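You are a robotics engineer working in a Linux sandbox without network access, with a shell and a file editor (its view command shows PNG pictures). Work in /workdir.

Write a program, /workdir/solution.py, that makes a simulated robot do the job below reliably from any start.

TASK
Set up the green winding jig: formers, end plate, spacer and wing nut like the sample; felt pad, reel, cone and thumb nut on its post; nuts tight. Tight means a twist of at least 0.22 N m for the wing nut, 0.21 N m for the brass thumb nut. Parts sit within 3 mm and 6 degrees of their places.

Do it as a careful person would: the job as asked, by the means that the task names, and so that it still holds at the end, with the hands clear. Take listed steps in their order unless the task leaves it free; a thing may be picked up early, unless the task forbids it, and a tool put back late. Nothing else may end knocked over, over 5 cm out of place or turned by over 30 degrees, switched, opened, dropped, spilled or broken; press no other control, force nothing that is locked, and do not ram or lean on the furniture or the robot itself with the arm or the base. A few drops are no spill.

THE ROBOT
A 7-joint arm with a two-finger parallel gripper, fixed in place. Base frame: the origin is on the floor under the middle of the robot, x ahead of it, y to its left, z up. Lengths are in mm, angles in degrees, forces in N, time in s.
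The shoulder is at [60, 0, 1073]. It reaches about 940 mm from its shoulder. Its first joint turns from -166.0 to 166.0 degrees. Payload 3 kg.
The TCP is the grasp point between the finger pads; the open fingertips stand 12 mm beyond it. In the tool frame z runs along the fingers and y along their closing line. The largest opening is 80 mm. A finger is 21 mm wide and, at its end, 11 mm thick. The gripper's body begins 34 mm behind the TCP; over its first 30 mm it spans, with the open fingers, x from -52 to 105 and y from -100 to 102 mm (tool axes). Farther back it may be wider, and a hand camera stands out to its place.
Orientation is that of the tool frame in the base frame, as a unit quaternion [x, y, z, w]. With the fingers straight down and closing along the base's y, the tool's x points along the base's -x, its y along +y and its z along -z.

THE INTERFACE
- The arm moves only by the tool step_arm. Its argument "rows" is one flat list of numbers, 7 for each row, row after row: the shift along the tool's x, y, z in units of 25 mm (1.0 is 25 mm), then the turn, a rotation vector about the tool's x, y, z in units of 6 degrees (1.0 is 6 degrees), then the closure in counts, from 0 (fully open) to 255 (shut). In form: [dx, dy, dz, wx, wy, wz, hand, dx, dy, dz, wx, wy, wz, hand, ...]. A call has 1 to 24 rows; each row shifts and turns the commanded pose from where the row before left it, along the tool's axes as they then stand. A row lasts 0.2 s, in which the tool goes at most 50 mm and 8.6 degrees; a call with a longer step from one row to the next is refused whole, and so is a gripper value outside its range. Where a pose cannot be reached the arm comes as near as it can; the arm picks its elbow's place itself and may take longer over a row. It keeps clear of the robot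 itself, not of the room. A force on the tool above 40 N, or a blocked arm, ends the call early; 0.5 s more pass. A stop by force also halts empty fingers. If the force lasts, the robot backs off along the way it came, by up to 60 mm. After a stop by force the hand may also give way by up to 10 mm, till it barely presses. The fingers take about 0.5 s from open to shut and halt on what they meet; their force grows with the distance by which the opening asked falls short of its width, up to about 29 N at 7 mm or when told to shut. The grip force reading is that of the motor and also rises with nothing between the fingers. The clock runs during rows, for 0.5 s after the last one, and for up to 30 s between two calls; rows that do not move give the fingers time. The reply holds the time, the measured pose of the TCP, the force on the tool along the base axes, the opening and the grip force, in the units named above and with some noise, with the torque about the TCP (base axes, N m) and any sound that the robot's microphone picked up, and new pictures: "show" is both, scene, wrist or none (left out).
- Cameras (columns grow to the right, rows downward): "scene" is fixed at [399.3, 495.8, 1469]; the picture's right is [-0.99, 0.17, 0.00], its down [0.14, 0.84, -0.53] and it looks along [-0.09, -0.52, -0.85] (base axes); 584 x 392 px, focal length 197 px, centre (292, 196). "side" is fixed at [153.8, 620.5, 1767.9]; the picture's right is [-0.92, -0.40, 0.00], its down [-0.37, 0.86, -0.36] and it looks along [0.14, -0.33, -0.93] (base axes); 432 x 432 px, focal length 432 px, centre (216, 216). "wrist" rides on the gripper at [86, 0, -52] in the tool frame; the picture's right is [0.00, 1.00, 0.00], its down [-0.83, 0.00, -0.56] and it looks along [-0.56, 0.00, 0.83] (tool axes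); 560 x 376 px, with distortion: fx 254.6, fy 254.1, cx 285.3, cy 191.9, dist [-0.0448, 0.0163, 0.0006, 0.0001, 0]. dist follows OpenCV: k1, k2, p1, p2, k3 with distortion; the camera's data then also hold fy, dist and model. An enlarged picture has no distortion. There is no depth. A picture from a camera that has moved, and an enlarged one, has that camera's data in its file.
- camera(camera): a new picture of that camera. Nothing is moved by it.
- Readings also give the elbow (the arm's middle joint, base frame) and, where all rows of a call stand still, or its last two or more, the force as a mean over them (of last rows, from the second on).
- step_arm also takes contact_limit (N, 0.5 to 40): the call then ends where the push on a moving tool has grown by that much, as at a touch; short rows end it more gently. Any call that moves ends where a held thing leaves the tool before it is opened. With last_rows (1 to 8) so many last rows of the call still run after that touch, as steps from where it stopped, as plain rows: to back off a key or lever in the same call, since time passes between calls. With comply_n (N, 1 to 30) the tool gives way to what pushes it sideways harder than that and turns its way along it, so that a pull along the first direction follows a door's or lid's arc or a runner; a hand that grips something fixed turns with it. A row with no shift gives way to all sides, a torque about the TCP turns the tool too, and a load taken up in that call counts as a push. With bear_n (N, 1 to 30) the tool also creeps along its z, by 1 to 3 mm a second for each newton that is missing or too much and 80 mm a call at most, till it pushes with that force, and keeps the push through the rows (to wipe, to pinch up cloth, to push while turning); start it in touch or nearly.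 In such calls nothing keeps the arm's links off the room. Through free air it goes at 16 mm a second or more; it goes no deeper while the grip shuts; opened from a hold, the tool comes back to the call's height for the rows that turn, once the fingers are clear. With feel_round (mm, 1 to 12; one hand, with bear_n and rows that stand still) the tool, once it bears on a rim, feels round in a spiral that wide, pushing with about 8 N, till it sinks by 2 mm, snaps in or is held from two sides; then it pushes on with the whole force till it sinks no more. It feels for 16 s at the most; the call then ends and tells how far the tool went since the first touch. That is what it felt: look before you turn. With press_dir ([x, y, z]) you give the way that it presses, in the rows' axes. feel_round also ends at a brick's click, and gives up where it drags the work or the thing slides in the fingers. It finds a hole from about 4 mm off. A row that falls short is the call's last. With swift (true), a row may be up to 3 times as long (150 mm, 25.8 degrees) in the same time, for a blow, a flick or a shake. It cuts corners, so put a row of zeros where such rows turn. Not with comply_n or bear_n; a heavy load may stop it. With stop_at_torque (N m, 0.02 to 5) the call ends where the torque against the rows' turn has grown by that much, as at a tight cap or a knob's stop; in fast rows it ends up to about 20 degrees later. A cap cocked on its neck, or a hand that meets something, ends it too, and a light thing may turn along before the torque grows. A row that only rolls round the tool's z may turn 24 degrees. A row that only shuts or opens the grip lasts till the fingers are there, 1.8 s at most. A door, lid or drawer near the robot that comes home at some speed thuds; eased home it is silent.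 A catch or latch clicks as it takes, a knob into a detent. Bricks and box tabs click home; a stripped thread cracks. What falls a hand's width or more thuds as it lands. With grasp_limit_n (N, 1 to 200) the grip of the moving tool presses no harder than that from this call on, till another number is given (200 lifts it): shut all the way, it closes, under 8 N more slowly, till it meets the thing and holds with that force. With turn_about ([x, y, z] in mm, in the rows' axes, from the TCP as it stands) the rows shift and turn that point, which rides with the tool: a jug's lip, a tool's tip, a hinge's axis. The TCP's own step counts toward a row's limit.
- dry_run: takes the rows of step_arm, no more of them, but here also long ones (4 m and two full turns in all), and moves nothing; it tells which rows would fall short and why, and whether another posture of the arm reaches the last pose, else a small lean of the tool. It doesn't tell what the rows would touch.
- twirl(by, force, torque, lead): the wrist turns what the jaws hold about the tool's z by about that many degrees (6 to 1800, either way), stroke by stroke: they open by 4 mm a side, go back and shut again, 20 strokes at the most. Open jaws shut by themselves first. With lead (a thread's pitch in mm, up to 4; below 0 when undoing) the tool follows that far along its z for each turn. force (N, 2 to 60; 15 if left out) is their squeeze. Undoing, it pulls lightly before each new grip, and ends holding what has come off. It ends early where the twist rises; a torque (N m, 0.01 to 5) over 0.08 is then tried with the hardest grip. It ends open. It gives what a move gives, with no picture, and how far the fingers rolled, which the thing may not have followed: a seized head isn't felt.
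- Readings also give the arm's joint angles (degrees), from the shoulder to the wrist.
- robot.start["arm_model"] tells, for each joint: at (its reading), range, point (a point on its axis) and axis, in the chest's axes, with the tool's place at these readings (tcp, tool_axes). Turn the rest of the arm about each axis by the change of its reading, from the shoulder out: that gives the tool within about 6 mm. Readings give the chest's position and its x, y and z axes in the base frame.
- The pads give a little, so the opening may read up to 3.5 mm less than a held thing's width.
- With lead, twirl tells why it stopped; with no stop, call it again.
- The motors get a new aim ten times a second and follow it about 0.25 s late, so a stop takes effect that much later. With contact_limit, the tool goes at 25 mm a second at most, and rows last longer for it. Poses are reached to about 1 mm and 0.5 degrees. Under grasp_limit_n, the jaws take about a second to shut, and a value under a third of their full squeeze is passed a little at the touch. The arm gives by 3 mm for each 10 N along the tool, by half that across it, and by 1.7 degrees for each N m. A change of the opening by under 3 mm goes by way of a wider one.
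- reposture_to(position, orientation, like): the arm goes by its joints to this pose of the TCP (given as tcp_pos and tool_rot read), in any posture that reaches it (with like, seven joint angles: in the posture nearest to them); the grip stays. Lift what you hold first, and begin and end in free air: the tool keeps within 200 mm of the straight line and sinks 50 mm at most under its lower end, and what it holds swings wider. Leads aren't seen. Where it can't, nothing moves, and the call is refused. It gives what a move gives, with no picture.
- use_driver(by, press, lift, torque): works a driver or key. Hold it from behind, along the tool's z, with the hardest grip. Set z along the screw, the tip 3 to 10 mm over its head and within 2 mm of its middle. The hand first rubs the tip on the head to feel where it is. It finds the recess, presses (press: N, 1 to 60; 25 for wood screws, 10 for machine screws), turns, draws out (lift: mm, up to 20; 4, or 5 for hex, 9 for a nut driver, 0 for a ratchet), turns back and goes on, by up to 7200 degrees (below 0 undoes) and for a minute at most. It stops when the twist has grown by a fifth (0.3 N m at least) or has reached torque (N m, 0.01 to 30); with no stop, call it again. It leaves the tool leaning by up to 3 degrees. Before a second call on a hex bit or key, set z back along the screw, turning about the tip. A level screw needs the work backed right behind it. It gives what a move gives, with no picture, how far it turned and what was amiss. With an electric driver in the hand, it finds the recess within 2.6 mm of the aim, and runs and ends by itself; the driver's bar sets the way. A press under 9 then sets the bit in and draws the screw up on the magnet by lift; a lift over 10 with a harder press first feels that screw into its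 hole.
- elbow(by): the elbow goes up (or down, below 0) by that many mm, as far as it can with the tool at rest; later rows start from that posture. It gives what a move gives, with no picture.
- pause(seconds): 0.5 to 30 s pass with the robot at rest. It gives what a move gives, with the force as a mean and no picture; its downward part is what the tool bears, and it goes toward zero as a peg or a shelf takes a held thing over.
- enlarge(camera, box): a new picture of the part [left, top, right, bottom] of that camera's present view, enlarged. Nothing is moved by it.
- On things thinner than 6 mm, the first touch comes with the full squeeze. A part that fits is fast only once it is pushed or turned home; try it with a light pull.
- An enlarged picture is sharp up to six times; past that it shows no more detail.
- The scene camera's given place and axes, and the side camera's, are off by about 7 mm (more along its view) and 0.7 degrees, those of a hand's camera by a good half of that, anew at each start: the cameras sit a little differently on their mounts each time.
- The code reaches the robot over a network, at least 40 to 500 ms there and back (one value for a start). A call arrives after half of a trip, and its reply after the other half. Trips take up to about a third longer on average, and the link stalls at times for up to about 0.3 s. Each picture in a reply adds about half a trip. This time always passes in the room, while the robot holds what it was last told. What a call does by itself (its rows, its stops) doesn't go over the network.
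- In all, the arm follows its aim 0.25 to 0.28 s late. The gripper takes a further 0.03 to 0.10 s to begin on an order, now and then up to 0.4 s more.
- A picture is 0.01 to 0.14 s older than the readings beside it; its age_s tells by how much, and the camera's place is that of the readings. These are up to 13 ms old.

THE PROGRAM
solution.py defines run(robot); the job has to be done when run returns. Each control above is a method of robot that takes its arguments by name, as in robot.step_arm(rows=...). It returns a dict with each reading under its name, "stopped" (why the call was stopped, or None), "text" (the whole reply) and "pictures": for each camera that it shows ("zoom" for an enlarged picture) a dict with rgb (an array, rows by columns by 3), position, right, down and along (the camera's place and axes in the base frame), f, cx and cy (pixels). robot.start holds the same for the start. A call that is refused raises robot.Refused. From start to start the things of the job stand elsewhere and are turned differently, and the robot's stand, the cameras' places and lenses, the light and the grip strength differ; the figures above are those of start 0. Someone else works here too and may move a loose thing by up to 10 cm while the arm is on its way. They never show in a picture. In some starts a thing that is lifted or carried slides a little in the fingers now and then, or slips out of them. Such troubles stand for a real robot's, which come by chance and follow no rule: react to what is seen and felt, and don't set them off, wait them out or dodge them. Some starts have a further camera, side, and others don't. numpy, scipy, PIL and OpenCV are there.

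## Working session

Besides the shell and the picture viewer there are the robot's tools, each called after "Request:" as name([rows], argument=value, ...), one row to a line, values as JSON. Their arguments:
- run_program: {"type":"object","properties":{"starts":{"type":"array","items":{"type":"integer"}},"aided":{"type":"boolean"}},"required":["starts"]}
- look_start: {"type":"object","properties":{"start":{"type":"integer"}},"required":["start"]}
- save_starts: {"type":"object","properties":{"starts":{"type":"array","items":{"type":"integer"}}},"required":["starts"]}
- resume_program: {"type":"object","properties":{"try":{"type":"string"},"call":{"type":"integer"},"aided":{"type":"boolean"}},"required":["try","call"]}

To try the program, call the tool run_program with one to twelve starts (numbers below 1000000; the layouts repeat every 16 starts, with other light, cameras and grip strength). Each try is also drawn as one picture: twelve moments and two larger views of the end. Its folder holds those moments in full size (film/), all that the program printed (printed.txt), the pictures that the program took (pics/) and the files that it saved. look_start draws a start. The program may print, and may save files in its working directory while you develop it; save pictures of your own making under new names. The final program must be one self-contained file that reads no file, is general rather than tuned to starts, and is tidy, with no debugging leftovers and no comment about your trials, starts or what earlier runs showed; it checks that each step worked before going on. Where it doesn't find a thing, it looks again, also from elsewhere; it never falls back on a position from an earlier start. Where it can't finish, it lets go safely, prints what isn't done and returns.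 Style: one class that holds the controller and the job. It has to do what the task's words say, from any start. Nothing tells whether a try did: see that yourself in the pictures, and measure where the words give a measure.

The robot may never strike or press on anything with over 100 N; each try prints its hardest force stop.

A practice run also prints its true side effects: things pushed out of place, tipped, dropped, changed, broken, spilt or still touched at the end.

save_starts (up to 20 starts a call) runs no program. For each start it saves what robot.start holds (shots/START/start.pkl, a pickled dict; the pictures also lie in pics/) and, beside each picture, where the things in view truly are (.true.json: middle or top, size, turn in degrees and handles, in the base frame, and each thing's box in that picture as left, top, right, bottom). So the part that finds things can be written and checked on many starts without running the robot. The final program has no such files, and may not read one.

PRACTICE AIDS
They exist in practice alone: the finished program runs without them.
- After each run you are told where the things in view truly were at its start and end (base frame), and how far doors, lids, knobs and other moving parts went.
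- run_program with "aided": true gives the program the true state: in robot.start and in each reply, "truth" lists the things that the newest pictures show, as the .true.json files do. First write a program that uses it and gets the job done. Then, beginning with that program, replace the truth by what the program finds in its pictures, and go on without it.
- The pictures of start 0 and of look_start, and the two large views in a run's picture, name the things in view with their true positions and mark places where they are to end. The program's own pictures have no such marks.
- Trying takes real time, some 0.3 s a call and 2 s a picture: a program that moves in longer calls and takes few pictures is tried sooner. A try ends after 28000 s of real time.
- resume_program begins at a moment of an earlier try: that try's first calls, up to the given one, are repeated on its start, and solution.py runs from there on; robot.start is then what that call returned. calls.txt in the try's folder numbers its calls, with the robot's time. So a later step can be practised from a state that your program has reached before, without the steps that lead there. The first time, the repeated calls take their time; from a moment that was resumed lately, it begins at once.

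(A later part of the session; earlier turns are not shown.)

```bash
cd /workdir && cat src/d_find.py
```

```text
    # ------------------------------------------------------------ finding things

    def rough_jig_poses(self):
        """Places where the jig may be: from the first pictures, then from a look round with the hand camera."""
        home = self.tool
        for picture in self.robot.start['pictures'].values():
            yield spot_jig(make_view(picture))
        for bearing in (45, 85, 0, -45, -85):
            if self.swing(pose(SHOULDER, bearing * Z) @ pose(-SHOULDER) @ home):
                yield recognise_jig(self.picture())

    def find_jig(self):
        """Find the jig, and measure the camera's mount on it; give the pictures of the bench, or None."""
        for rough in self.rough_jig_poses():
            above = [] if rough is None else self.view_from_above([place_of(rough)], 380)
            self.jig = recognise_jig(above[0]) if above else None
            if self.jig is None:
                continue
            stations = [(-90, -15), (-5, 0), (-5, 45), (-180, 0), (100, -10), (100, 45)]
            around = self.view_round(moved(self.jig, 50 * Z), 115, stations, len(stations))
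            views = above + self.survey()
            solved = solve_mount(self.jig, around + views)
            if solved:
                self.jig, self.mount = solved
                self.bench = self.jig[2, 3]
                self.grid = make_grid(self.jig @ pose((-160, -110, 0)), (800, 420), 1.5)
                self.white = bench_colour(views, self.grid)
                self.clutter = np.zeros(self.grid.size[::-1], np.float32)
                return [self.corrected(view) for view in views]
        return None

    def map_bench(self, views):
        """Find the missing parts in pictures of the whole bench, and the heights of the other things on it."""
        self.search([part for part in self.parts if part.frame is None], views, self.grid)
        coarse = make_grid(self.jig @ pose((-160, -110, 0)), (400, 210), 3)
        self.clutter, self.worktop = (cv2.resize(layer, self.grid.size, interpolation=cv2.INTER_NEAREST)
                                      for layer in carve(views, coarse, self.things()))

    def things(self, without=None, near=None):
        """The shape and pose of the jig and of each part whose place is known."""
        things = [(JIG, self.jig)] + [(part.shape, part.frame) for part in self.parts
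                                      if part is not without and part.frame is not None]
        return [(shape, frame) for shape, frame in things
                if near is None or norm((place_of(frame) - near)[:2]) < shape.radius + 110]

    def is_vacant(self, place):
        """Whether a place is within reach, and no known part has its middle there."""
        return norm((place - SHOULDER)[:2]) < 920 and all(
            norm((place_of(frame) - place)[:2]) > 12 for shape, frame in self.things() if shape is not JIG)

    def is_possible(self, part, frame):
        """Whether the part could lie so without reaching into the bench or the known things."""
        points = moved(frame, part.shape.points)
        inside = np.zeros(len(points), bool)
        for shape, other in self.things(part, near=place_of(frame)):
            own = moved(inv(other), points)
            inside |= hidden(shape, own, own, slack=1.5)
        return inside.mean() < .15 and points[:, 2].min() > self.bench - 3

    def search(self, parts, views, grid):
        """Find the parts in the views, with a closer look at those that were lost or don't plainly lie flat."""
        plans, leads = {}, []
        for part in parts:
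            height = min((9, 15, 44), key=lambda level: abs(level - part.face))
            if height not in plans:
                plans[height] = mosaic(views, grid, height)
            places = [guess for guess in likely_places(part, plans[height]) if self.is_vacant(place_of(guess))]
            for guess in places[:12]:
                nearest = sorted(views, key=lambda view: norm((place_of(view.frame) - place_of(guess))[:2]))[:3]
                found = fit(part.shape, guess, nearest, LEVEL, screens=self.things(near=place_of(guess)))
                if (found.support > .72 and found.evidence > part.shape.radius and self.is_possible(part, found.frame)
                        and has_colour(part, found.frame, nearest)):
                    part.frame = squared(part, found.frame)
                    if part.last_place is not None:
                        self.examine(part, place_of(part.frame))
                    break
            else:
                leads += [(rank, part, place_of(guess)) for rank, guess in enumerate(places[:6])]
        for _, part, place in sorted(leads, key=lambda lead: lead[0]):
            if part.frame is None and self.is_vacant(place):
                self.examine(part, place)

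    def examine(self, part, place, reach=16):
        """Look closely from three sides for the part, lying in any way near the place or a little above it."""
        middle, radius = place + part.shape.middle, part.shape.radius
        stations = [(-90, 45), (-90, -8), (0, 40), (-135, -15), (135, -15), (0, 25), (-170, 0), (90, 20), (-45, 10)]
        stations = np.add(stations, (40 * (self.surveys % 3 - 1), 0))
        views = self.view_round(middle + 12 * Z, radius + reach + 16, stations, 3)
        if len(views) < 2:
            return False
        screens, cell, fits = self.things(part, near=place), max(radius / 25, .9), []
        for tilts in ([0], range(18, 91, 18)) if part.reversible else ([0], [180], range(18, 180, 18)):
            guesses = sweep(part.shape, views, [pose(middle) @ attitude for attitude in attitudes(part, tilts)],
                            reach, np.arange(-2, 60, 2 * cell), cell, keep=3 + 2 * len(tilts))
            fits += [fit(part.shape, guess, views, FREE, np.geomspace(max(radius / 7, 2.5), .8, 6), screens)
                     for guess in guesses]
            best = max(fits, key=lambda found: (self.is_possible(part, found.frame), found.evidence))
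            if best.support > .8 and best.evidence > 2 * radius:
                break
        flat = pose((*moved(best.frame, part.shape.middle)[:2], self.bench), yaw_of(best.frame) * Z)
        flat = fit(part.shape, flat, views, LEVEL, screens=screens)
        best = flat if flat.evidence > .8 * best.evidence else best
        supports = sorted(fit(part.shape, best.frame, [view], FIXED, (.8,), screens).support for view in views)
        if (supports[-2] > .55 and best.evidence > 2 * radius and self.is_possible(part, best.frame)
                and has_colour(part, best.frame, views)):
            part.frame = squared(part, best.frame)
            lowest = moved(part.frame, part.shape.corners)[:, 2].min() - self.bench
            part.frame = raised(part.frame, -lowest * (lowest < 2))
        return part.frame is not None

    def look_again(self, part, guesses, reach):
        """Fit the part near one of the guessed poses to a close picture from where the hand is; with that picture."""
        middles = np.array([moved(guess, part.shape.middle) for guess in guesses])
        views = [self.picture(middles.mean(0), part.shape.radius + 12 + np.ptp(middles[:, 2]) / 3)]
        screens = self.things(part, near=middles[0])
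        guesses = sweep(part.shape, views, guesses, reach, cell=.8, screens=screens, keep=2)
        return best_fit(part.shape, guesses, views, LEVEL if part.period else SLIDING, screens), views[0]

    def look_at_pin(self, part):
        """Draw the open hand up from the part on its pin, and measure how high the part is from the slanting view."""
        seat = place_of(self.seat_of(part))
        self.follow([raised(self.aim, HOVER)], pace=15)
        yaws = range(0, 180, 10) if part.stroke and part.period else [90]
        guesses = [raised(self.seat_of(part, yaw), height) for yaw in yaws for height in range(0, 15, 2)]
        seen, view = self.look_again(part, guesses, reach=3)
        eye = place_of(view.frame)
        ray = moved(seen.frame, part.shape.middle) - eye
        part.frame = pose(ray * ((seat - eye)[:2] @ ray[:2] / (ray[:2] @ ray[:2]) - 1)) @ seen.frame
        if seen.support < .55 or self.height_on_pin(part) is None:
            self.lose(part, seat)

    def height_on_pin(self, part):
        """How far above its seat the part is; None if it isn't on its pin."""
        *aside, height = moved(inv(self.seat_of(part)), moved(part.frame, part.grip * Z)) - part.grip * Z
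        return height if norm(aside) < 4 and tilt_of(part.frame) < 20 and height > -6 else None

    def lose(self, part, place):
        part.frame, part.last_place = None, place

    def examine_stacks(self, part, stacks):
        """Look for the part on top of the stacks, hanging higher on their pins, and on the jig's base round them."""
        for stack in stacks:
            pin = stack[0].pin
            top = next((other.seat for other in stack if not other.mounted), pin.tip)
            for height, reach in ((top - 16, 34), (BASE_HEIGHT, 60), (top + 40, 34)):
                if part.frame is None and height < pin.tip:
                    self.examine(part, moved(self.jig, (pin.x, 0, height)), reach)

    def find(self, part):
        """Look for a part round where it was last, then all over the bench and on the stacks."""
        if part.last_place is not None:
            spot = np.append(part.last_place[:2], self.bench)
            self.examine_stacks(part, [stack for stack in self.stacks
                                       if norm((place_of(self.seat_of(stack[0])) - spot)[:2]) < 70])
            spots = [spot + moved(spin(turn * Z), 90 * X) for turn in range(0, 360, 90)]
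            views = part.frame is None and self.view_from_above(spots)
            if views:
                self.search([part], views, make_grid(pose(spot), (240, 240), 1.5))
        for _ in range(2):
            if part.frame is None:
                self.map_bench(self.survey())
                self.examine_stacks(part, self.stacks)
        return part.frame is not None

    # ------------------------------------------------------------ room for the hand

    def seat_of(self, part, yaw=90):
        """The part's pose when it is mounted."""
        return self.jig @ pose((part.pin.x, 0, part.seat), yaw * Z)

    def relief(self, things):
        """Heights over the bench in two layers: of these things, and of the clutter, which may be overrated."""
        heights = np.zeros_like(self.clutter)
        for shape, frame in things:
            for solid in shape.solids:
                corners = moved(frame, np.vstack(solid))
                top = cover(np.zeros_like(heights), cells(self.grid, corners), corners[:, 2].max() - self.bench)
                heights = np.maximum(heights, top)
        return np.dstack([heights, self.clutter])

    def hills(self, heights):
        """For each cell, layer and margin, the height that keeps that margin from the relief."""
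        heights = np.where(heights > 0, heights + np.float32(self.bench), np.float32(0))
        sizes = 2 * np.round(MARGINS / self.grid.cell).astype(int) + 1
        return np.stack([cv2.dilate(heights, cv2.getStructuringElement(cv2.MORPH_ELLIPSE, (size, size)))
                         for size in sizes], axis=-1) + MARGINS.astype(np.float32)

    def shortfall(self, hills, points):
        """For each layer and margin, how far the points would have to rise to keep that margin."""
        columns, rows = np.clip(np.round(cells(self.grid, points)).astype(int), 0, np.subtract(self.grid.size, 1)).T
        return (hills[rows, columns] - points[:, 2:, None]).max(0)

    def crowding(self, hills, tool, opening):
        """A cost for how near the fingers and the hand's body come to things: 0 if far, over CLASH if into them."""
        cost = 0
        for points, wish in ((moved(tool, finger_skin(round(opening))), 1), (body_of(tool), 2)):
            for shortfall in self.shortfall(hills, points):
                nearness = 12 / (MARGINS / wish + 1)
                cost += nearness[shortfall < 0].min() - nearness[-1] if shortfall[0] < 0 else CLASH + shortfall[0] / 5
        return cost

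    def hover_over(self, hills, tool, opening):
        """The pose above the tool's from which the camera looks well down, and the way has to be felt."""
        points = np.vstack([moved(tool, finger_skin(round(opening))), body_of(tool)])
        return backed(tool, max(HOVER, HOVER - 1.5 * lean_of(tool), *self.shortfall(hills, points)[:, -2]))

    def grasps(self, part):
        """The ways to take the part where it lies, each with a cost for its drawbacks."""
        level = tilt_of(part.frame) < 1
        floor = part.frame[2, 3] + part.tip_height if level else self.bench + 1.5
        for turn in part.turns:
            skew = wrapped(turn, 90) if part.period else 0
            aligned = part.frame @ pointing_down((0, 0, 0), turn)
            roll = abs(aligned[2, 1])
            if roll > .6:
                continue
            for lean, slide in product((0, 10, -10, 20, -20, 30, *LEAN_LIMITS, 46, 52), part.slides):
                pitch = wrapped(lean - lean_of(aligned))
                tool = part.frame @ pointing_down(part.grip * Z, turn, pitch) @ pose((slide, 0, -4 * (not level)))
                tips = moved(tool, oblong(-10.5, 10.5, -part.width / 2 - 15, part.width / 2 + 15, FINGERTIP))
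                tool = raised(tool, max(0, floor - tips[:, 2].min()))
                inside = moved(inv(tool) @ part.frame, part.shape.points)
                inside = inside[(np.abs(inside[:, 0]) < 11) & (inside[:, 2] < FINGERTIP)]
                if len(inside) < 10:
                    continue
                hold = inv(tool) @ part.frame @ spin(skew * Z)
                tilt_left = abs(pitch - np.clip(pitch, *LEAN_LIMITS))
                cost = (abs(slide) / 8 + abs(skew) / 8 + abs(lean) / 40 + abs(pitch) / 40 + 10 * roll
                        + np.interp(tilt_left, (0, 95, 115), (0, 12, 27)) + 4 * (not self.is_mountable(part, hold)))
                x, _, z = moved(hold, np.outer(np.linspace(2 * part.grip - part.face, part.face, 5), Z)).T
                cost += 2.5 * max(0, 4.5 - np.minimum(10.5 + part.flat - np.abs(x), FINGERTIP - z).max())
                span = 2 * np.abs(inside[:, 1]).max()
                for gap, extra in ((7, 0), (3.5, 1.5)):
                    yield Record(tool=tool, hold=hold, span=span, opening=min(span + 2 * gap, 80), cost=cost + extra)

    def presses(self, part, hills):
        """The ways to pull the part along the bench, each with a cost; a part that stands level might tip over."""
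        points = moved(part.frame, part.shape.points)
        if points[:, 2].min() > self.bench + 3:
            return
        top = points[points[:, 2] > points[:, 2].max() - 1]
        nearest = top[norm(top - SHOULDER, axis=1).argmin()]
        spot = nearest + unit(top.mean(0) - nearest) * min(norm(top.mean(0) - nearest), 10)
        outward, room = bearing_of(spot - SHOULDER), self.room(self.things(part))
        for way in range(-100, 101, 20):
            shifts = moved(spin((outward + way) * Z), np.outer((-15, -30, -45), X))
            narrowness = np.maximum(40 - sample(room, cells(self.grid, spot + shifts)), 0).mean()
            pull, drawback = pose(shifts[-1]), narrowness + abs(way) / 12 + 20 * (tilt_of(part.frame) < 1)
            for turn, lean in product((0, -12, 12, -45, 45, -90, 90), (5, 12, 20, 30, 37, 44)):
                tool = pointing_down(spot, outward + turn, lean) @ pose((10.5, 0, -FINGERTIP))
                cost = drawback + lean / 4 + self.crowding(hills, pull @ tool, 0)
                yield Record(tool=tool, pull=pull, opening=0, cost=cost)

    def choose(self, part, hills, options):
        """The option within reach that is best in its own cost, its room and not having failed before; or None."""
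        best = None
        for option in sorted(options, key=lambda option: option.cost):
            if best and option.cost >= best.cost:
                break
            option.cost += self.crowding(hills, option.tool, option.opening)
            option.cost += 20 * sum(is_near(option.tool, failed, 20, 20) for failed in part.tried)
            if (not best or option.cost < best.cost) and self.reaches(option.tool):
                option.cost += CLASH * (self.shortfall(hills, self.forearm(option.tool))[:, 0] > 0).sum()
                best = best if best and best.cost <= option.cost else option
        return best

    @staticmethod
    def is_mountable(part, hold):
        """Whether a part with this pose in the tool frame can go onto its pin as it is held."""
        tool = inv(hold)
        aslant, aside = 180 - tilt_of(tool), norm(place_of(tool)[:2])
        deep = tool[2, 3] - FINGERTIP < part.tip_height - 2.5
        if part.stroke:
            crosswise = part.period and abs(wrapped(yaw_of(tool), 180)) > 25
            return aslant < 6 and aside < 5 and not (deep or crosswise)
        return aslant < 9 and not deep

    def with_mounted(self, parts, without):
        """The things as they stand now, and these parts as they will sit once mounted."""
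        return self.things(without) + [(part.shape, self.seat_of(part)) for part in parts]

    def route(self, start, end, radius):
        """The corners of a way from start to end that keeps a load of this radius over bare bench where it can."""
        size = int(2 * radius / self.grid.cell)
        risk = np.minimum(self.relief(self.things()).max(2), 100) + np.float32(60) * (self.worktop == 0)
        risk = cv2.dilate(risk, cv2.getStructuringElement(cv2.MORPH_ELLIPSE, (size, size)))
        risk = 1 + cv2.GaussianBlur(risk, (0, 0), 15 / self.grid.cell) / 4
        stops = moved(self.jig, list(product(range(-560, 200, 40), range(-260, 0, 40), [0])))
        stops = np.vstack([start, end, stops[np.abs(norm((stops - SHOULDER)[:, :2], axis=1) - 570) < 220]])
        legs = (stops - stops[:, None]) * (1, 1, 0)
        ways = stops[:, None, None] + np.linspace(0, 1, 40)[:, None] * legs[:, :, None]
        costs = norm(legs, axis=2) * sample(risk, cells(self.grid, ways)).mean(2) + 40
        corners, before = [1], dijkstra(costs, indices=0, return_predecessors=True)[1]
        while corners[-1]:
            corners.append(before[corners[-1]])
        return stops[corners[::-1]]

    def room(self, things, height=0):
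        """For each cell, how far it is from all that stands over this height, or isn't bench if that is 0."""
        heights = self.relief(things).max(2) + (self.worktop == 0)
        return self.grid.cell * cv2.distanceTransform((heights <= height).astype(np.uint8), cv2.DIST_L2, 3)

    def free_spots(self, part):
        """Places on the bench where the part can be put down and taken again, the best first."""
        room, headroom = (self.room(self.with_mounted(self.parts, part), height) for height in (0, 40))
        rows, columns = np.indices(room.shape)
        own = moved(inv(self.jig) @ self.grid.matrix, np.dstack([columns, rows, 0 * rows]))[::4, ::4]
        spots, room, headroom = moved(self.jig, own), room[::4, ::4], headroom[::4, ::4]
        score = (np.minimum(room - part.shape.radius, 45) + np.minimum(headroom, 140) / 2
                 - np.maximum(np.abs(norm((spots - SHOULDER)[..., :2], axis=2) - 560) - 140, 0) / 2
                 - norm((spots - place_of(self.tool))[..., :2], axis=2) / 20)
        score[(room < part.shape.radius + 10) | (own[..., 1] > 30) | (own[..., 0] < -550)] = -np.inf
        peaks = np.argwhere((score == ndimage.maximum_filter(score, 9)) & np.isfinite(score))
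        return spots[tuple(peaks[np.argsort(-score[tuple(peaks.T)])[:8]].T)]
```

```bash
cd /workdir && grep -n "wing" runs/063_start184/log.txt | head -40; cat ctx.py; cat vv.py
```

```text
97:       > search [largest former large former small former smallest former end plate spacer wing nut ..11] [view1 view7 view8 view9 view10 view11 view12 ..19] {matrix=<1210.8 226.4 760.5 y135.0 t0.0> size=[800 420] cell=1.50} 
129:       > is_in_the_way wing nut 
130:         > choose wing nut array <generator object JigSetup.grasps at 0x7f3d97074040> 
132:         > choose wing nut array <generator object JigSetup.grasps at 0x7f3d97074040> 
734:     > install wing nut 
735:       > height_on_pin wing nut 
737:       > pick_up wing nut 
738:         > choose wing nut array <generator object JigSetup.grasps at 0x7f3d97074040> 
748:         > look_again wing nut [<537.8 190.1 760.5 y-79.6 t0.0> <537.8 190.1 778.0 y-79.6 t0.0>] reach=6
763:         > yaw_for_pin wing nut 
786:         > slide_on wing nut <341.1 497.9 922.9 y42.3 t0.3> 
797:       > look_at_pin wing nut 
800:         > look_again wing nut [<337.7 497.6 898.5 y135.0 t0.0> <337.7 497.6 900.5 y135.0 t0.0> <337.7 497.6 902.5 y135.0 t0.0> <337.7 497.6 904.5 y135.0 t0.0> <337.7 497.6 906.5 y135.0 t0.0> <337.7 497.6 908.5 y135.0 t0.0> <337.7 497.6 910.5 y135.0 t0.0> ..144] reach=3
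806:       > find wing nut 
807:         > examine_stacks wing nut [[largest former large former small former smallest former end plate spacer wing nut]] 
808:           > examine wing nut [337.7, 497.6, 882.5] 34 
858:           > examine wing nut [337.7, 497.6, 772.5] 60 
881:       > height_on_pin wing nut 
883:       > pick_up wing nut 
884:         > choose wing nut array <generator object JigSetup.grasps at 0x7f3d97074040> 
886:         > choose wing nut array <generator object JigSetup.presses at 0x7f3d970ad7b0> 
894:         > look_again wing nut [<291.0 504.1 771.4 y73.6 t0.0> <291.0 504.1 788.9 y73.6 t0.0>] reach=6
908:       > height_on_pin wing nut 
910:       > pick_up wing nut 
911:         > choose wing nut array <generator object JigSetup.grasps at 0x7f3d97074040> 
913:         > choose wing nut array <generator object JigSetup.presses at 0x7f3d970ad7b0> 
923:         > look_again wing nut [<291.5 503.7 771.4 y73.6 t0.0> <291.5 503.7 788.9 y73.6 t0.0>] reach=6
929:       > find wing nut 
930:         > examine_stacks wing nut [[largest former large former small former smallest former end plate spacer wing nut]] 
931:           > examine wing nut [337.7, 497.6, 882.5] 34 
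981:           > examine wing nut [337.7, 497.6, 772.5] 60 
1042:         > search [wing nut] [view68 view69 view70 view71] {matrix=<111.5 323.7 760.5 y0.0 t0.0> size=[240 240] cell=1.50} 
1055:           > examine wing nut [434.0, 385.2, 760.5] 
1103:           > examine wing nut [422.0, 350.7, 760.5] 
1151:           > examine wing nut [335.0, 572.7, 760.5] 
1199:           > examine wing nut [309.5, 592.2, 760.5] 
1247:           > examine wing nut [303.5, 616.2, 760.5] 
1295:           > examine wing nut [239.0, 524.7, 760.5] 
1381:           > search [wing nut] [view90 view91 view92 view93 view94 view95 view96 ..15] {matrix=<1210.8 226.4 760.5 y135.0 t0.0> size=[800 420] cell=1.50} 
1394:             > examine wing nut [471.1, 818.7, 760.5] 
# ctx.py dir 'pattern' before after : compact context round matches
import re,sys
d,p,b,a=sys.argv[1],sys.argv[2],int(sys.argv[3]),int(sys.argv[4])
def ok(l): 
    s=l.strip(); return s and not s.startswith(('err','STOPTEXT','> lower','< lower','> choose','> height_on','> look_again','< look_again','> view_round','= sweep')) and ' repo ' not in s
L=[l for l in open(d+'/log.txt').read().split('\n') if ok(l)]
def sh(l):
    l=l.strip(); l=re.sub(r' cpu .*| q \[.*?\]| t\d+(?= <)| Tz \S+|frame=|hold=<.*?> ','',l)
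    return l.replace('stopped in row','STOP').replace('support','s').replace('evidence','e').replace("{'contact_limit': 4}",'cl').replace('the force on the tool changed by as much as was ask','touch')[:int(sys.argv[5]) if len(sys.argv)>5 else 135]
for i,l in enumerate(L):
    if re.search(p,l): print('--',d.split('_')[-1]); print('\n'.join(sh(x) for x in L[max(0,i-b):i+a+1]))
# vv.py dir:n dir:n ... -> tmp/vv.png   (dir like 025_0)
exec(open('/workdir/off.py').read())
ims=[]; d=None
for a in sys.argv[1:]:
    if ':' in a: d,a=a.split(':'); d='/workdir/runs/'+d.replace('_','_start')
    if a.endswith('.png'): im=cv2.imread(d+'/'+a)
    else: im=draw(load('%s/v%03d.pkl'%(d,int(a)))['view'],[])
    im=cv2.resize(im,(int(im.shape[1]*300/im.shape[0]),300),interpolation=cv2.INTER_AREA)
    cv2.putText(im,d.split('start')[-1]+':'+a,(4,18),0,.6,(0,255,255),2); ims.append(im)
W=max(i.shape[1] for i in ims); C=3 if len(ims)!=4 and len(ims)!=8 else (2 if len(ims)==4 else 4)
ims=[np.pad(i,((0,0),(0,W-i.shape[1]),(0,0))) for i in ims]
while len(ims)%C: ims.append(0*ims[0])
cv2.imwrite('/workdir/tmp/vv.png',np.vstack([np.hstack(ims[i:i+C]) for i in range(0,len(ims),C)]))
```

```bash
cd /workdir && sed -n 734,1041p runs/063_start184/log.txt | cut -c1-230 | grep -v "repo \|err " | head -170
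```

```text
     > install wing nut 
       > height_on_pin wing nut 
       < height_on_pin None cpu 0.0 real 408
       > pick_up wing nut 
         > choose wing nut array <generator object JigSetup.grasps at 0x7f3d97074040> 
         < choose {tool=<537.8 190.1 774.0 y-79.6 t0.0> hold=<0.0 0.0 13.5 y0.0 t0.0> span=15.80 opening=29.80 cost=0.00} cpu 0.1 real 408
         #178 step 3  t302 <334.5 492.1 1005.5 y-114.7 t0.2> F [0.6, 0.6, 0.7] Tz -0.02 w 34.7 0.0 q [39, 7, 23, 120, -4, 53, -2]  
         #180 step 1  t306 <538.3 189.7 1005.8 y-79.7 t0.1> F [-0.7, 0.4, -0.1] Tz 0.0 w 30.0 0.0 q [16, -1, 6, 130, 0, 51, -79]  
         #181 step 5  t307 <538.9 191.2 820.3 y-79.7 t0.3> F [-0.2, -1.0, 1.2] Tz 0.03 w 30.0 0.0 q [21, 21, 0, 134, 0, 25, -79]  
         > look_again wing nut [<537.8 190.1 760.5 y-79.6 t0.0> <537.8 190.1 778.0 y-79.6 t0.0>] reach=6
           = sweep  [<538.6 189.3 760.5 y-79.6 t0.0> <539.4 185.3 778.0 y-79.6 t0.0>]
           = fit [view51] {frame=<538.1 189.5 760.5 y-78.6 t0.0> support=0.87 evidence=85.93}
           = fit [view51] {frame=<539.1 185.2 778.0 y-78.5 t0.0> support=0.46 evidence=17.01}
         < look_again [{frame=<538.1 189.5 760.5 y-78.6 t0.0> support=0.87 evidence=85.93} view51] cpu 0.1 real 414
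         #183 step 1  t309 <538.5 190.0 820.2 y-78.7 t0.3> F [-0.8, 0.5, -0.1] Tz 0.01 w 30.0 0.1 q [21, 21, 1, 134, 0, 25, -80]  
         > lower <538.1 189.5 774.0 y-78.6 t0.0> 
           #184 step 10 {'contact_limit': 4} t312 <538.9 189.7 774.2 y-78.7 t0.1> F [-0.3, 0.4, 0.1] Tz 0.01 w 30.0 0.1 q [21, 28, 1, 133, -1, 20, -79]  
         < lower 0.18 cpu 0.0 real 419
         #185 step 1  t313 <538.8 189.7 774.1 y-78.7 t0.1> F [0.4, 0.6, -0.5] Tz 0.0 w 15.6 25.7 q [21, 28, 1, 133, -1, 20, -79]  
       < pick_up True cpu 0.2 real 420
       > put_on_pin  
         > yaw_for_pin wing nut 
         < yaw_for_pin 265.79 cpu 0.0 real 420
         > carry <337.7 497.6 929.1 y40.8 t0.0> array 
           > route [538.1, 189.5, 774.0] [337.7, 497.6, 929.1] 19.23 
           < route array cpu 0.1 real 420
           #186 step 20  t318 <338.5 496.6 947.6 y40.7 t0.3> F [-0.1, 0.3, 0.1] Tz 0.03 w 15.5 25.5 q [26, 15, 36, 122, -12, 46, -152]  
         < carry True cpu 0.2 real 427
         > measure_hold  
           = sweep  [<3.0 2.4 -13.6 y-0.0 t0.0>]
           = fit [view52] {frame=<2.2 2.3 -13.6 y-0.0 t0.0> support=0.65 evidence=42.59}
           = fit [view52] {frame=<-0.0 -1.1 -13.6 y-0.0 t0.0> support=0.45 evidence=15.35}
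           = sweep  [<-4.2 2.4 -18.6 y-0.0 t0.0>]
           = fit [view52] {frame=<-1.8 2.2 -16.4 y-0.0 t0.0> support=0.63 evidence=42.31}
           = fit [view52] {frame=<-7.0 -1.3 -18.5 y-0.0 t0.0> support=0.44 evidence=15.10}
           = sweep  [<9.6 -7.2 -21.8 y-0.0 t30.0> <-4.2 2.4 -18.6 y-0.0 t0.0> <5.4 3.0 -10.5 y-0.0 t12.0>]
           = fit [view52] {frame=<10.3 -6.5 -22.4 y1.1 t32.1> support=0.45 evidence=11.96}
           = fit [view52] {frame=<-2.8 2.0 -16.9 y-1.5 t0.3> support=0.75 evidence=67.19}
           = fit [view52] {frame=<8.4 3.1 -8.7 y0.8 t10.9> support=0.69 evidence=42.57}
           = fit [view52] {frame=<-6.5 -1.0 -17.7 y1.0 t2.8> support=0.46 evidence=18.70}
         < measure_hold True cpu 0.3 real 429
         #188 step 2  t320 <342.1 497.4 932.6 y42.2 t0.3> F [0.6, -0.1, -0.2] Tz -0.01 w 15.5 25.9 q [26, 17, 36, 122, -14, 45, -152]  
         > slide_on wing nut <341.1 497.9 922.9 y42.3 t0.3> 
           > lower <341.1 497.9 922.9 y42.3 t0.3> 
             #189 step 2 {'contact_limit': 4} t321 <342.6 498.2 923.8 y42.1 t0.2> F [0.4, 0.3, -0.3] Tz -0.03 w 15.5 25.9 q [26, 19, 35, 122, -15, 44, -151] stopped in row 2: the force on the tool changed by as much as was aske 
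               STOPTEXT stopped in row 2: the force on the tool changed by as much as was asked; the commanded pose now lies on the row's line, as far along as the tool got
           < lower 0.89 cpu 0.0 real 433
           #190 step 24 {'bear_n': 3} t327 <335.4 496.8 924.0 y-137.9 t0.5> F [0.4, 0.2, 2.6] Tz 0.01 w 15.5 26.0 q [48, 15, 13, 123, -4, 42, 22]  
         < slide_on True cpu 0.0 real 440
       < put_on_pin True cpu 0.6 real 440
       #191 step 1  t328 <335.3 496.8 922.7 y-137.9 t0.5> F [-0.7, 0.8, 0.5] Tz 0.01 w 29.3 0.1 q [48, 15, 13, 123, -4, 42, 22]  
       > look_at_pin wing nut 
         #192 step 4  t329 <333.6 496.2 967.9 y-137.9 t0.5> F [-0.6, 0.2, -0.3] Tz -0.02 w 29.3 0.0 q [48, 10, 14, 122, -3, 48, 21]  
         > look_again wing nut [<337.7 497.6 898.5 y135.0 t0.0> <337.7 497.6 900.5 y135.0 t0.0> <337.7 497.6 902.5 y135.0 t0.0> <337.7 497.6 904.5 y135.0 t0.0> <337.7 497.6 906.5 y135.0 t0.0> <337.7 497.6 908.5 y135.0 t0.0> <337.7
           = sweep  [<335.3 496.0 898.5 y145.0 t0.0> <335.3 496.0 898.5 y155.0 t0.0>]
           = fit [view53] {frame=<335.3 496.3 898.5 y143.7 t0.0> support=0.37 evidence=3.44}
           = fit [view53] {frame=<335.1 496.3 898.5 y150.7 t0.0> support=0.37 evidence=3.83}
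         < look_again [{frame=<335.1 496.3 898.5 y150.7 t0.0> support=0.37 evidence=3.83} view53] cpu 0.6 real 446
       < look_at_pin None cpu 0.7 real 446
       > find wing nut 
         > examine_stacks wing nut [[largest former large former small former smallest former end plate spacer wing nut]] 
           > examine wing nut [337.7, 497.6, 882.5] 34 
             > view_round [337.7, 497.6, 903.3] 69.23 array 3 
               #194 step 2  t332 <333.5 497.5 1003.8 y-137.9 t0.5> F [0.0, 0.3, -1.4] Tz -0.03 w 29.3 0.1 q [47, 8, 14, 120, -2, 52, 20]  
             < view_round [view54 view55 view56] cpu 0.1 real 459
             = sweep  [<339.5 495.8 891.3 y20.0 t0.0> <339.5 495.8 891.3 y10.0 t0.0> <339.5 495.8 891.3 y30.0 t0.0> <339.5 495.8 891.3 y0.0 t0.0> <339.5 495.8 891.3 y40.0 t0.0>]
             = fit [view54 view55 view56] {frame=<339.0 495.6 890.9 y20.2 t4.3> support=0.26 evidence=-13.70}
             = fit [view54 view55 view56] {frame=<338.8 495.2 890.6 y7.4 t2.0> support=0.27 evidence=-13.24}
             = fit [view54 view55 view56] {frame=<338.5 496.2 891.2 y27.2 t9.7> support=0.26 evidence=-14.70}
             = fit [view54 view55 view56] {frame=<338.7 495.0 890.4 y0.9 t2.0> support=0.28 evidence=-11.09}
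             = fit [view54 view55 view56] {frame=<338.9 495.9 891.0 y40.7 t6.0> support=0.26 evidence=-14.42}
             = sweep  [<339.5 499.4 899.8 y10.0 t0.0> <336.8 495.8 899.8 y40.0 t0.0> <339.5 499.4 899.8 y20.0 t0.0> <336.8 495.8 899.8 y30.0 t0.0> <336.8 495.8 899.8 y70.0 t0.0>]
             = fit [view54 view55 view56] {frame=<339.7 500.4 898.6 y10.0 t3.8> support=0.33 evidence=-2.32}
             = fit [view54 view55 view56] {frame=<336.2 495.6 899.0 y36.0 t2.0> support=0.28 evidence=-8.55}
             = fit [view54 view55 view56] {frame=<339.7 500.2 898.9 y18.8 t6.3> support=0.31 evidence=-4.42}
             = fit [view54 view55 view56] {frame=<336.4 495.5 898.4 y29.5 t5.3> support=0.27 evidence=-9.27}
             = fit [view54 view55 view56] {frame=<336.3 495.5 899.3 y71.3 t6.1> support=0.28 evidence=-8.15}
             = sweep  [<339.3 481.2 890.2 y-175.3 t72.0> <320.8 493.1 895.6 y108.9 t72.0> <345.5 481.9 892.0 y-156.3 t72.0> <346.4 483.7 886.6 y-166.4 t72.0> <344.9 485.7 884.1 y-176.2 t54.0> <338.4 481.2 890.2 y-165.1 t72.0> <338
             = fit [view54 view55 view56] {frame=<340.9 482.5 888.6 y-173.2 t70.0> support=0.26 evidence=-11.34}
             = fit [view54 view55 view56] {frame=<321.9 492.5 895.2 y110.5 t65.3> support=0.25 evidence=-16.75}
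             = fit [view54 view55 view56] {frame=<345.5 482.9 889.5 y-161.8 t73.5> support=0.25 evidence=-14.86}
             = fit [view54 view55 view56] {frame=<347.1 485.7 885.3 y-167.5 t68.1> support=0.29 evidence=-6.16}
             = fit [view54 view55 view56] {frame=<346.9 486.7 884.7 y-176.9 t59.6> support=0.30 evidence=-4.87}
             = fit [view54 view55 view56] {frame=<338.4 482.4 889.0 y-159.4 t67.9> support=0.27 evidence=-9.42}
             = fit [view54 view55 view56] {frame=<337.8 488.1 887.5 y179.2 t38.1> support=0.27 evidence=-10.68}
             = fit [view54 view55 view56] {frame=<349.4 486.1 886.0 y-159.0 t73.5> support=0.30 evidence=-4.38}
             = fit [view54 view55 view56] {frame=<339.7 482.0 889.4 y172.7 t76.8> support=0.22 evidence=-15.46}
             = fit [view54 view55 view56] {frame=<324.0 490.5 892.1 y126.5 t63.5> support=0.26 evidence=-12.51}
             = fit [view54 view55 view56] {frame=<343.3 481.7 895.2 y-165.0 t87.0> support=0.22 evidence=-22.16}
             = fit [view54 view55 view56] {frame=<344.7 484.5 891.5 y-159.6 t58.3> support=0.23 evidence=-18.75}
             = fit [view54 view55 view56] {frame=<348.6 488.3 886.2 y-163.6 t60.7> support=0.32 evidence=-2.81}
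             = fit [view54 view55 view56] {frame=<354.0 504.1 893.8 y-75.1 t80.9> support=0.23 evidence=-18.78}
             = fit [view54 view55 view56] {frame=<355.4 504.0 896.2 y-72.8 t97.6> support=0.24 evidence=-18.50}
             = fit [view54 view55 view56] {frame=<347.4 489.0 887.9 y-134.2 t55.4> support=0.23 evidence=-15.52}
             = fit [view54 view55 view56] {frame=<353.7 495.3 889.2 y-96.7 t72.3> support=0.30 evidence=-7.38}
             = fit [view54 view55 view56] {frame=<348.6 488.3 887.2 y-115.9 t59.6> support=0.29 evidence=-7.08}
             = fit [view54 view55 view56] {frame=<323.3 491.4 889.4 y137.2 t68.2> support=0.30 evidence=-5.97}
             = fit [view54 view55 view56] {frame=<337.5 487.6 882.1 y175.0 t76.6> support=0.51 evidence=7.38}
             = fit [view54 view55 view56] {frame=<352.9 491.2 889.5 y-133.6 t75.4> support=0.28 evidence=-7.81}
             = fit [view54 view55 view56] {frame=<345.5 496.8 760.5 y-96.7 t0.0> support=0.00 evidence=0.00}
             = fit [view54] {frame=<345.5 496.8 760.5 y-96.7 t0.0> support=0.00 evidence=0.00}
             = fit [view55] {frame=<345.5 496.8 760.5 y-96.7 t0.0> support=0.00 evidence=0.00}
             = fit [view56] {frame=<345.5 496.8 760.5 y-96.7 t0.0> support=0.00 evidence=0.00}
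           < examine False cpu 17.7 real 481
           > examine wing nut [337.7, 497.6, 772.5] 60 
             > view_round [337.7, 497.6, 793.3] 95.23 array 3 
             < view_round [view57 view58 view59] cpu 0.1 real 502
             = sweep  [<291.8 503.9 770.5 y80.0 t0.0> <290.9 503.9 770.5 y70.0 t0.0> <290.9 503.9 774.1 y60.0 t0.0> <290.9 503.9 770.5 y50.0 t0.0> <303.5 457.1 813.7 y140.0 t0.0>]
             = fit [view57 view58 view59] {frame=<291.0 504.3 771.4 y73.6 t1.2> support=0.85 evidence=39.26}
             = fit [view57 view58 view59] {frame=<291.0 504.3 771.4 y73.6 t1.2> support=0.85 evidence=39.54}
             = fit [view57 view58 view59] {frame=<291.3 504.2 771.2 y61.4 t1.2> support=0.64 evidence=23.43}
             = fit [view57 view58 view59] {frame=<290.6 504.6 771.2 y57.0 t4.7> support=0.57 evidence=17.68}
             = fit [view57 view58 view59] {frame=<302.8 456.1 812.9 y139.9 t6.9> support=0.30 evidence=-6.93}
             = fit [view57 view58 view59] {frame=<290.2 504.0 760.5 y73.5 t0.0> support=0.65 evidence=8.01}
             = fit [view57] {frame=<291.0 504.3 771.4 y73.6 t1.2> support=0.82 evidence=83.68}
             = fit [view58] {frame=<291.0 504.3 771.4 y73.6 t1.2> support=0.00 evidence=0.00}
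             = fit [view59] {frame=<291.0 504.3 771.4 y73.6 t1.2> support=0.95 evidence=34.77}
             = has_colour  True
           < examine True cpu 2.8 real 504
         < examine_stacks None cpu 20.5 real 504
       < find True cpu 20.5 real 504
       > height_on_pin wing nut 
       < height_on_pin None cpu 0.0 real 504
       > pick_up wing nut 
         > choose wing nut array <generator object JigSetup.grasps at 0x7f3d97074040> 
         < choose {tool=<291.0 504.1 787.8 y163.6 t20.0> hold=<-5.6 0.0 15.4 y90.0 t20.0> span=36.80 opening=50.80 cost=105.07} cpu 0.5 real 505
         > choose wing nut array <generator object JigSetup.presses at 0x7f3d970ad7b0> 
         < choose None cpu 0.0 real 505
         #208 step 1  t380 <291.3 504.4 1005.9 y163.7 t20.0> F [0.6, -0.1, 0.4] Tz 0.01 w 51.2 0.1 q [60, 8, 0, 118, 22, 60, 64]  
         #209 step 3  t382 <290.4 505.0 901.9 y163.7 t20.0> F [-0.7, 0.7, 0.2] Tz 0.01 w 51.2 0.0 q [59, 17, 2, 122, 26, 48, 59]  
         > look_again wing nut [<291.0 504.1 771.4 y73.6 t0.0> <291.0 504.1 788.9 y73.6 t0.0>] reach=6
           = sweep  [<291.0 504.1 771.4 y73.6 t0.0> <287.8 504.9 788.9 y73.6 t0.0>]
           = fit [view60] {frame=<291.5 503.7 771.4 y73.6 t0.0> support=0.85 evidence=89.91}
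           = fit [view60] {frame=<288.6 504.6 788.9 y72.3 t0.0> support=0.55 evidence=35.93}
         < look_again [{frame=<291.5 503.7 771.4 y73.6 t0.0> support=0.85 evidence=89.91} view60] cpu 0.1 real 515
         #211 step 1  t383 <290.4 504.7 902.6 y163.7 t20.0> F [-0.6, 0.0, -0.2] Tz 0.04 w 51.2 0.1 q [59, 17, 2, 122, 26, 48, 59]  
         > lower <291.5 503.7 787.8 y163.6 t20.0> 
           #212 step 24 {'contact_limit': 4} t385 <291.1 504.0 879.8 y163.7 t19.9> F [-0.2, -0.2, 2.2] Tz 0.0 w 51.2 0.2 q [59, 20, 3, 122, 26, 45, 58] stopped in row 7: the force on the tool changed by as much as was aske 
             STOPTEXT stopped in row 7: the force on the tool changed by as much as was asked; the commanded pose now lies on the row's line, as far along as the tool got
           #213 step 19 {'contact_limit': 4} t386 <291.3 504.0 879.8 y163.7 t19.9> F [-0.7, -0.5, 2.2] Tz -0.01 w 51.2 0.2 q [59, 20, 3, 122, 26, 45, 58] stopped in row 2: the force on the tool changed by as much as was aske 
             STOPTEXT stopped in row 2: the force on the tool changed by as much as was asked; the commanded pose now lies on the row's line, as far along as the tool got
         < lower 92.05 cpu 0.0 real 518
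       < pick_up False cpu 0.7 real 518
       > height_on_pin wing nut 
       < height_on_pin None cpu 0.0 real 518
       > pick_up wing nut 
         > choose wing nut array <generator object JigSetup.grasps at 0x7f3d97074040> 
         < choose {tool=<291.5 503.7 786.5 y-16.4 t10.0> hold=<2.6 -0.0 14.9 y-90.0 t10.0> span=36.80 opening=50.80 cost=105.52} cpu 0.4 real 519
         > choose wing nut array <generator object JigSetup.presses at 0x7f3d970ad7b0> 
         < choose None cpu 0.0 real 519
         #214 step 4  t388 <292.2 505.1 1006.1 y163.7 t19.9> F [-0.1, -0.3, -0.6] Tz 0.0 w 51.2 0.0 q [58, 8, 2, 118, 22, 60, 64]  
         #216 step 1  t394 <291.8 503.9 1005.2 y-16.5 t10.0> F [-0.2, -0.1, -0.6] Tz 0.02 w 51.2 0.0 q [54, 6, 9, 121, 11, 55, -107]  
         #217 step 3  t396 <292.0 503.4 909.8 y-16.5 t10.0> F [0.1, 0.1, -0.5] Tz 0.0 w 51.2 0.1 q [60, 15, 3, 124, 13, 43, -110]  
         > look_again wing nut [<291.5 503.7 771.4 y73.6 t0.0> <291.5 503.7 788.9 y73.6 t0.0>] reach=6
           = sweep  [<285.9 498.1 771.4 y73.6 t0.0> <285.9 498.1 788.9 y73.6 t0.0>]
           = fit [view61] {frame=<285.9 498.1 771.4 y73.6 t0.0> support=0.00 evidence=0.00}
           = fit [view61] {frame=<285.9 498.1 788.9 y73.6 t0.0> support=0.00 evidence=0.00}
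         < look_again [{frame=<285.9 498.1 771.4 y73.6 t0.0> support=0.00 evidence=0.00} view61] cpu 0.0 real 527
       < pick_up False cpu 0.6 real 527
       > find wing nut 
         > examine_stacks wing nut [[largest former large former small former smallest former end plate spacer wing nut]] 
           > examine wing nut [337.7, 497.6, 882.5] 34 
             > view_round [337.7, 497.6, 903.3] 69.23 array 3 
               #219 step 3  t398 <292.2 503.4 1006.4 y-16.6 t9.9> F [0.1, 0.1, 0.5] Tz 0.01 w 51.2 0.1 q [59, 6, 4, 121, 11, 56, -107]  
             < view_round [view62 view63 view64] cpu 0.1 real 538
             = sweep  [<339.5 495.8 891.3 y20.0 t0.0> <339.5 495.8 891.3 y10.0 t0.0> <339.5 495.8 891.3 y30.0 t0.0> <339.5 495.8 891.3 y40.0 t0.0> <338.6 495.8 891.3 y0.0 t0.0>]
             = fit [view62 view63 view64] {frame=<339.2 495.8 891.0 y16.2 t5.2> support=0.28 evidence=-10.62}
             = fit [view62 view63 view64] {frame=<338.7 494.7 891.1 y9.8 t2.0> support=0.28 evidence=-10.95}
             = fit [view62 view63 view64] {frame=<338.8 495.9 891.3 y26.5 t7.3> support=0.29 evidence=-9.49}
             = fit [view62 view63 view64] {frame=<339.2 496.1 891.1 y36.3 t6.8> support=0.27 evidence=-12.33}
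```

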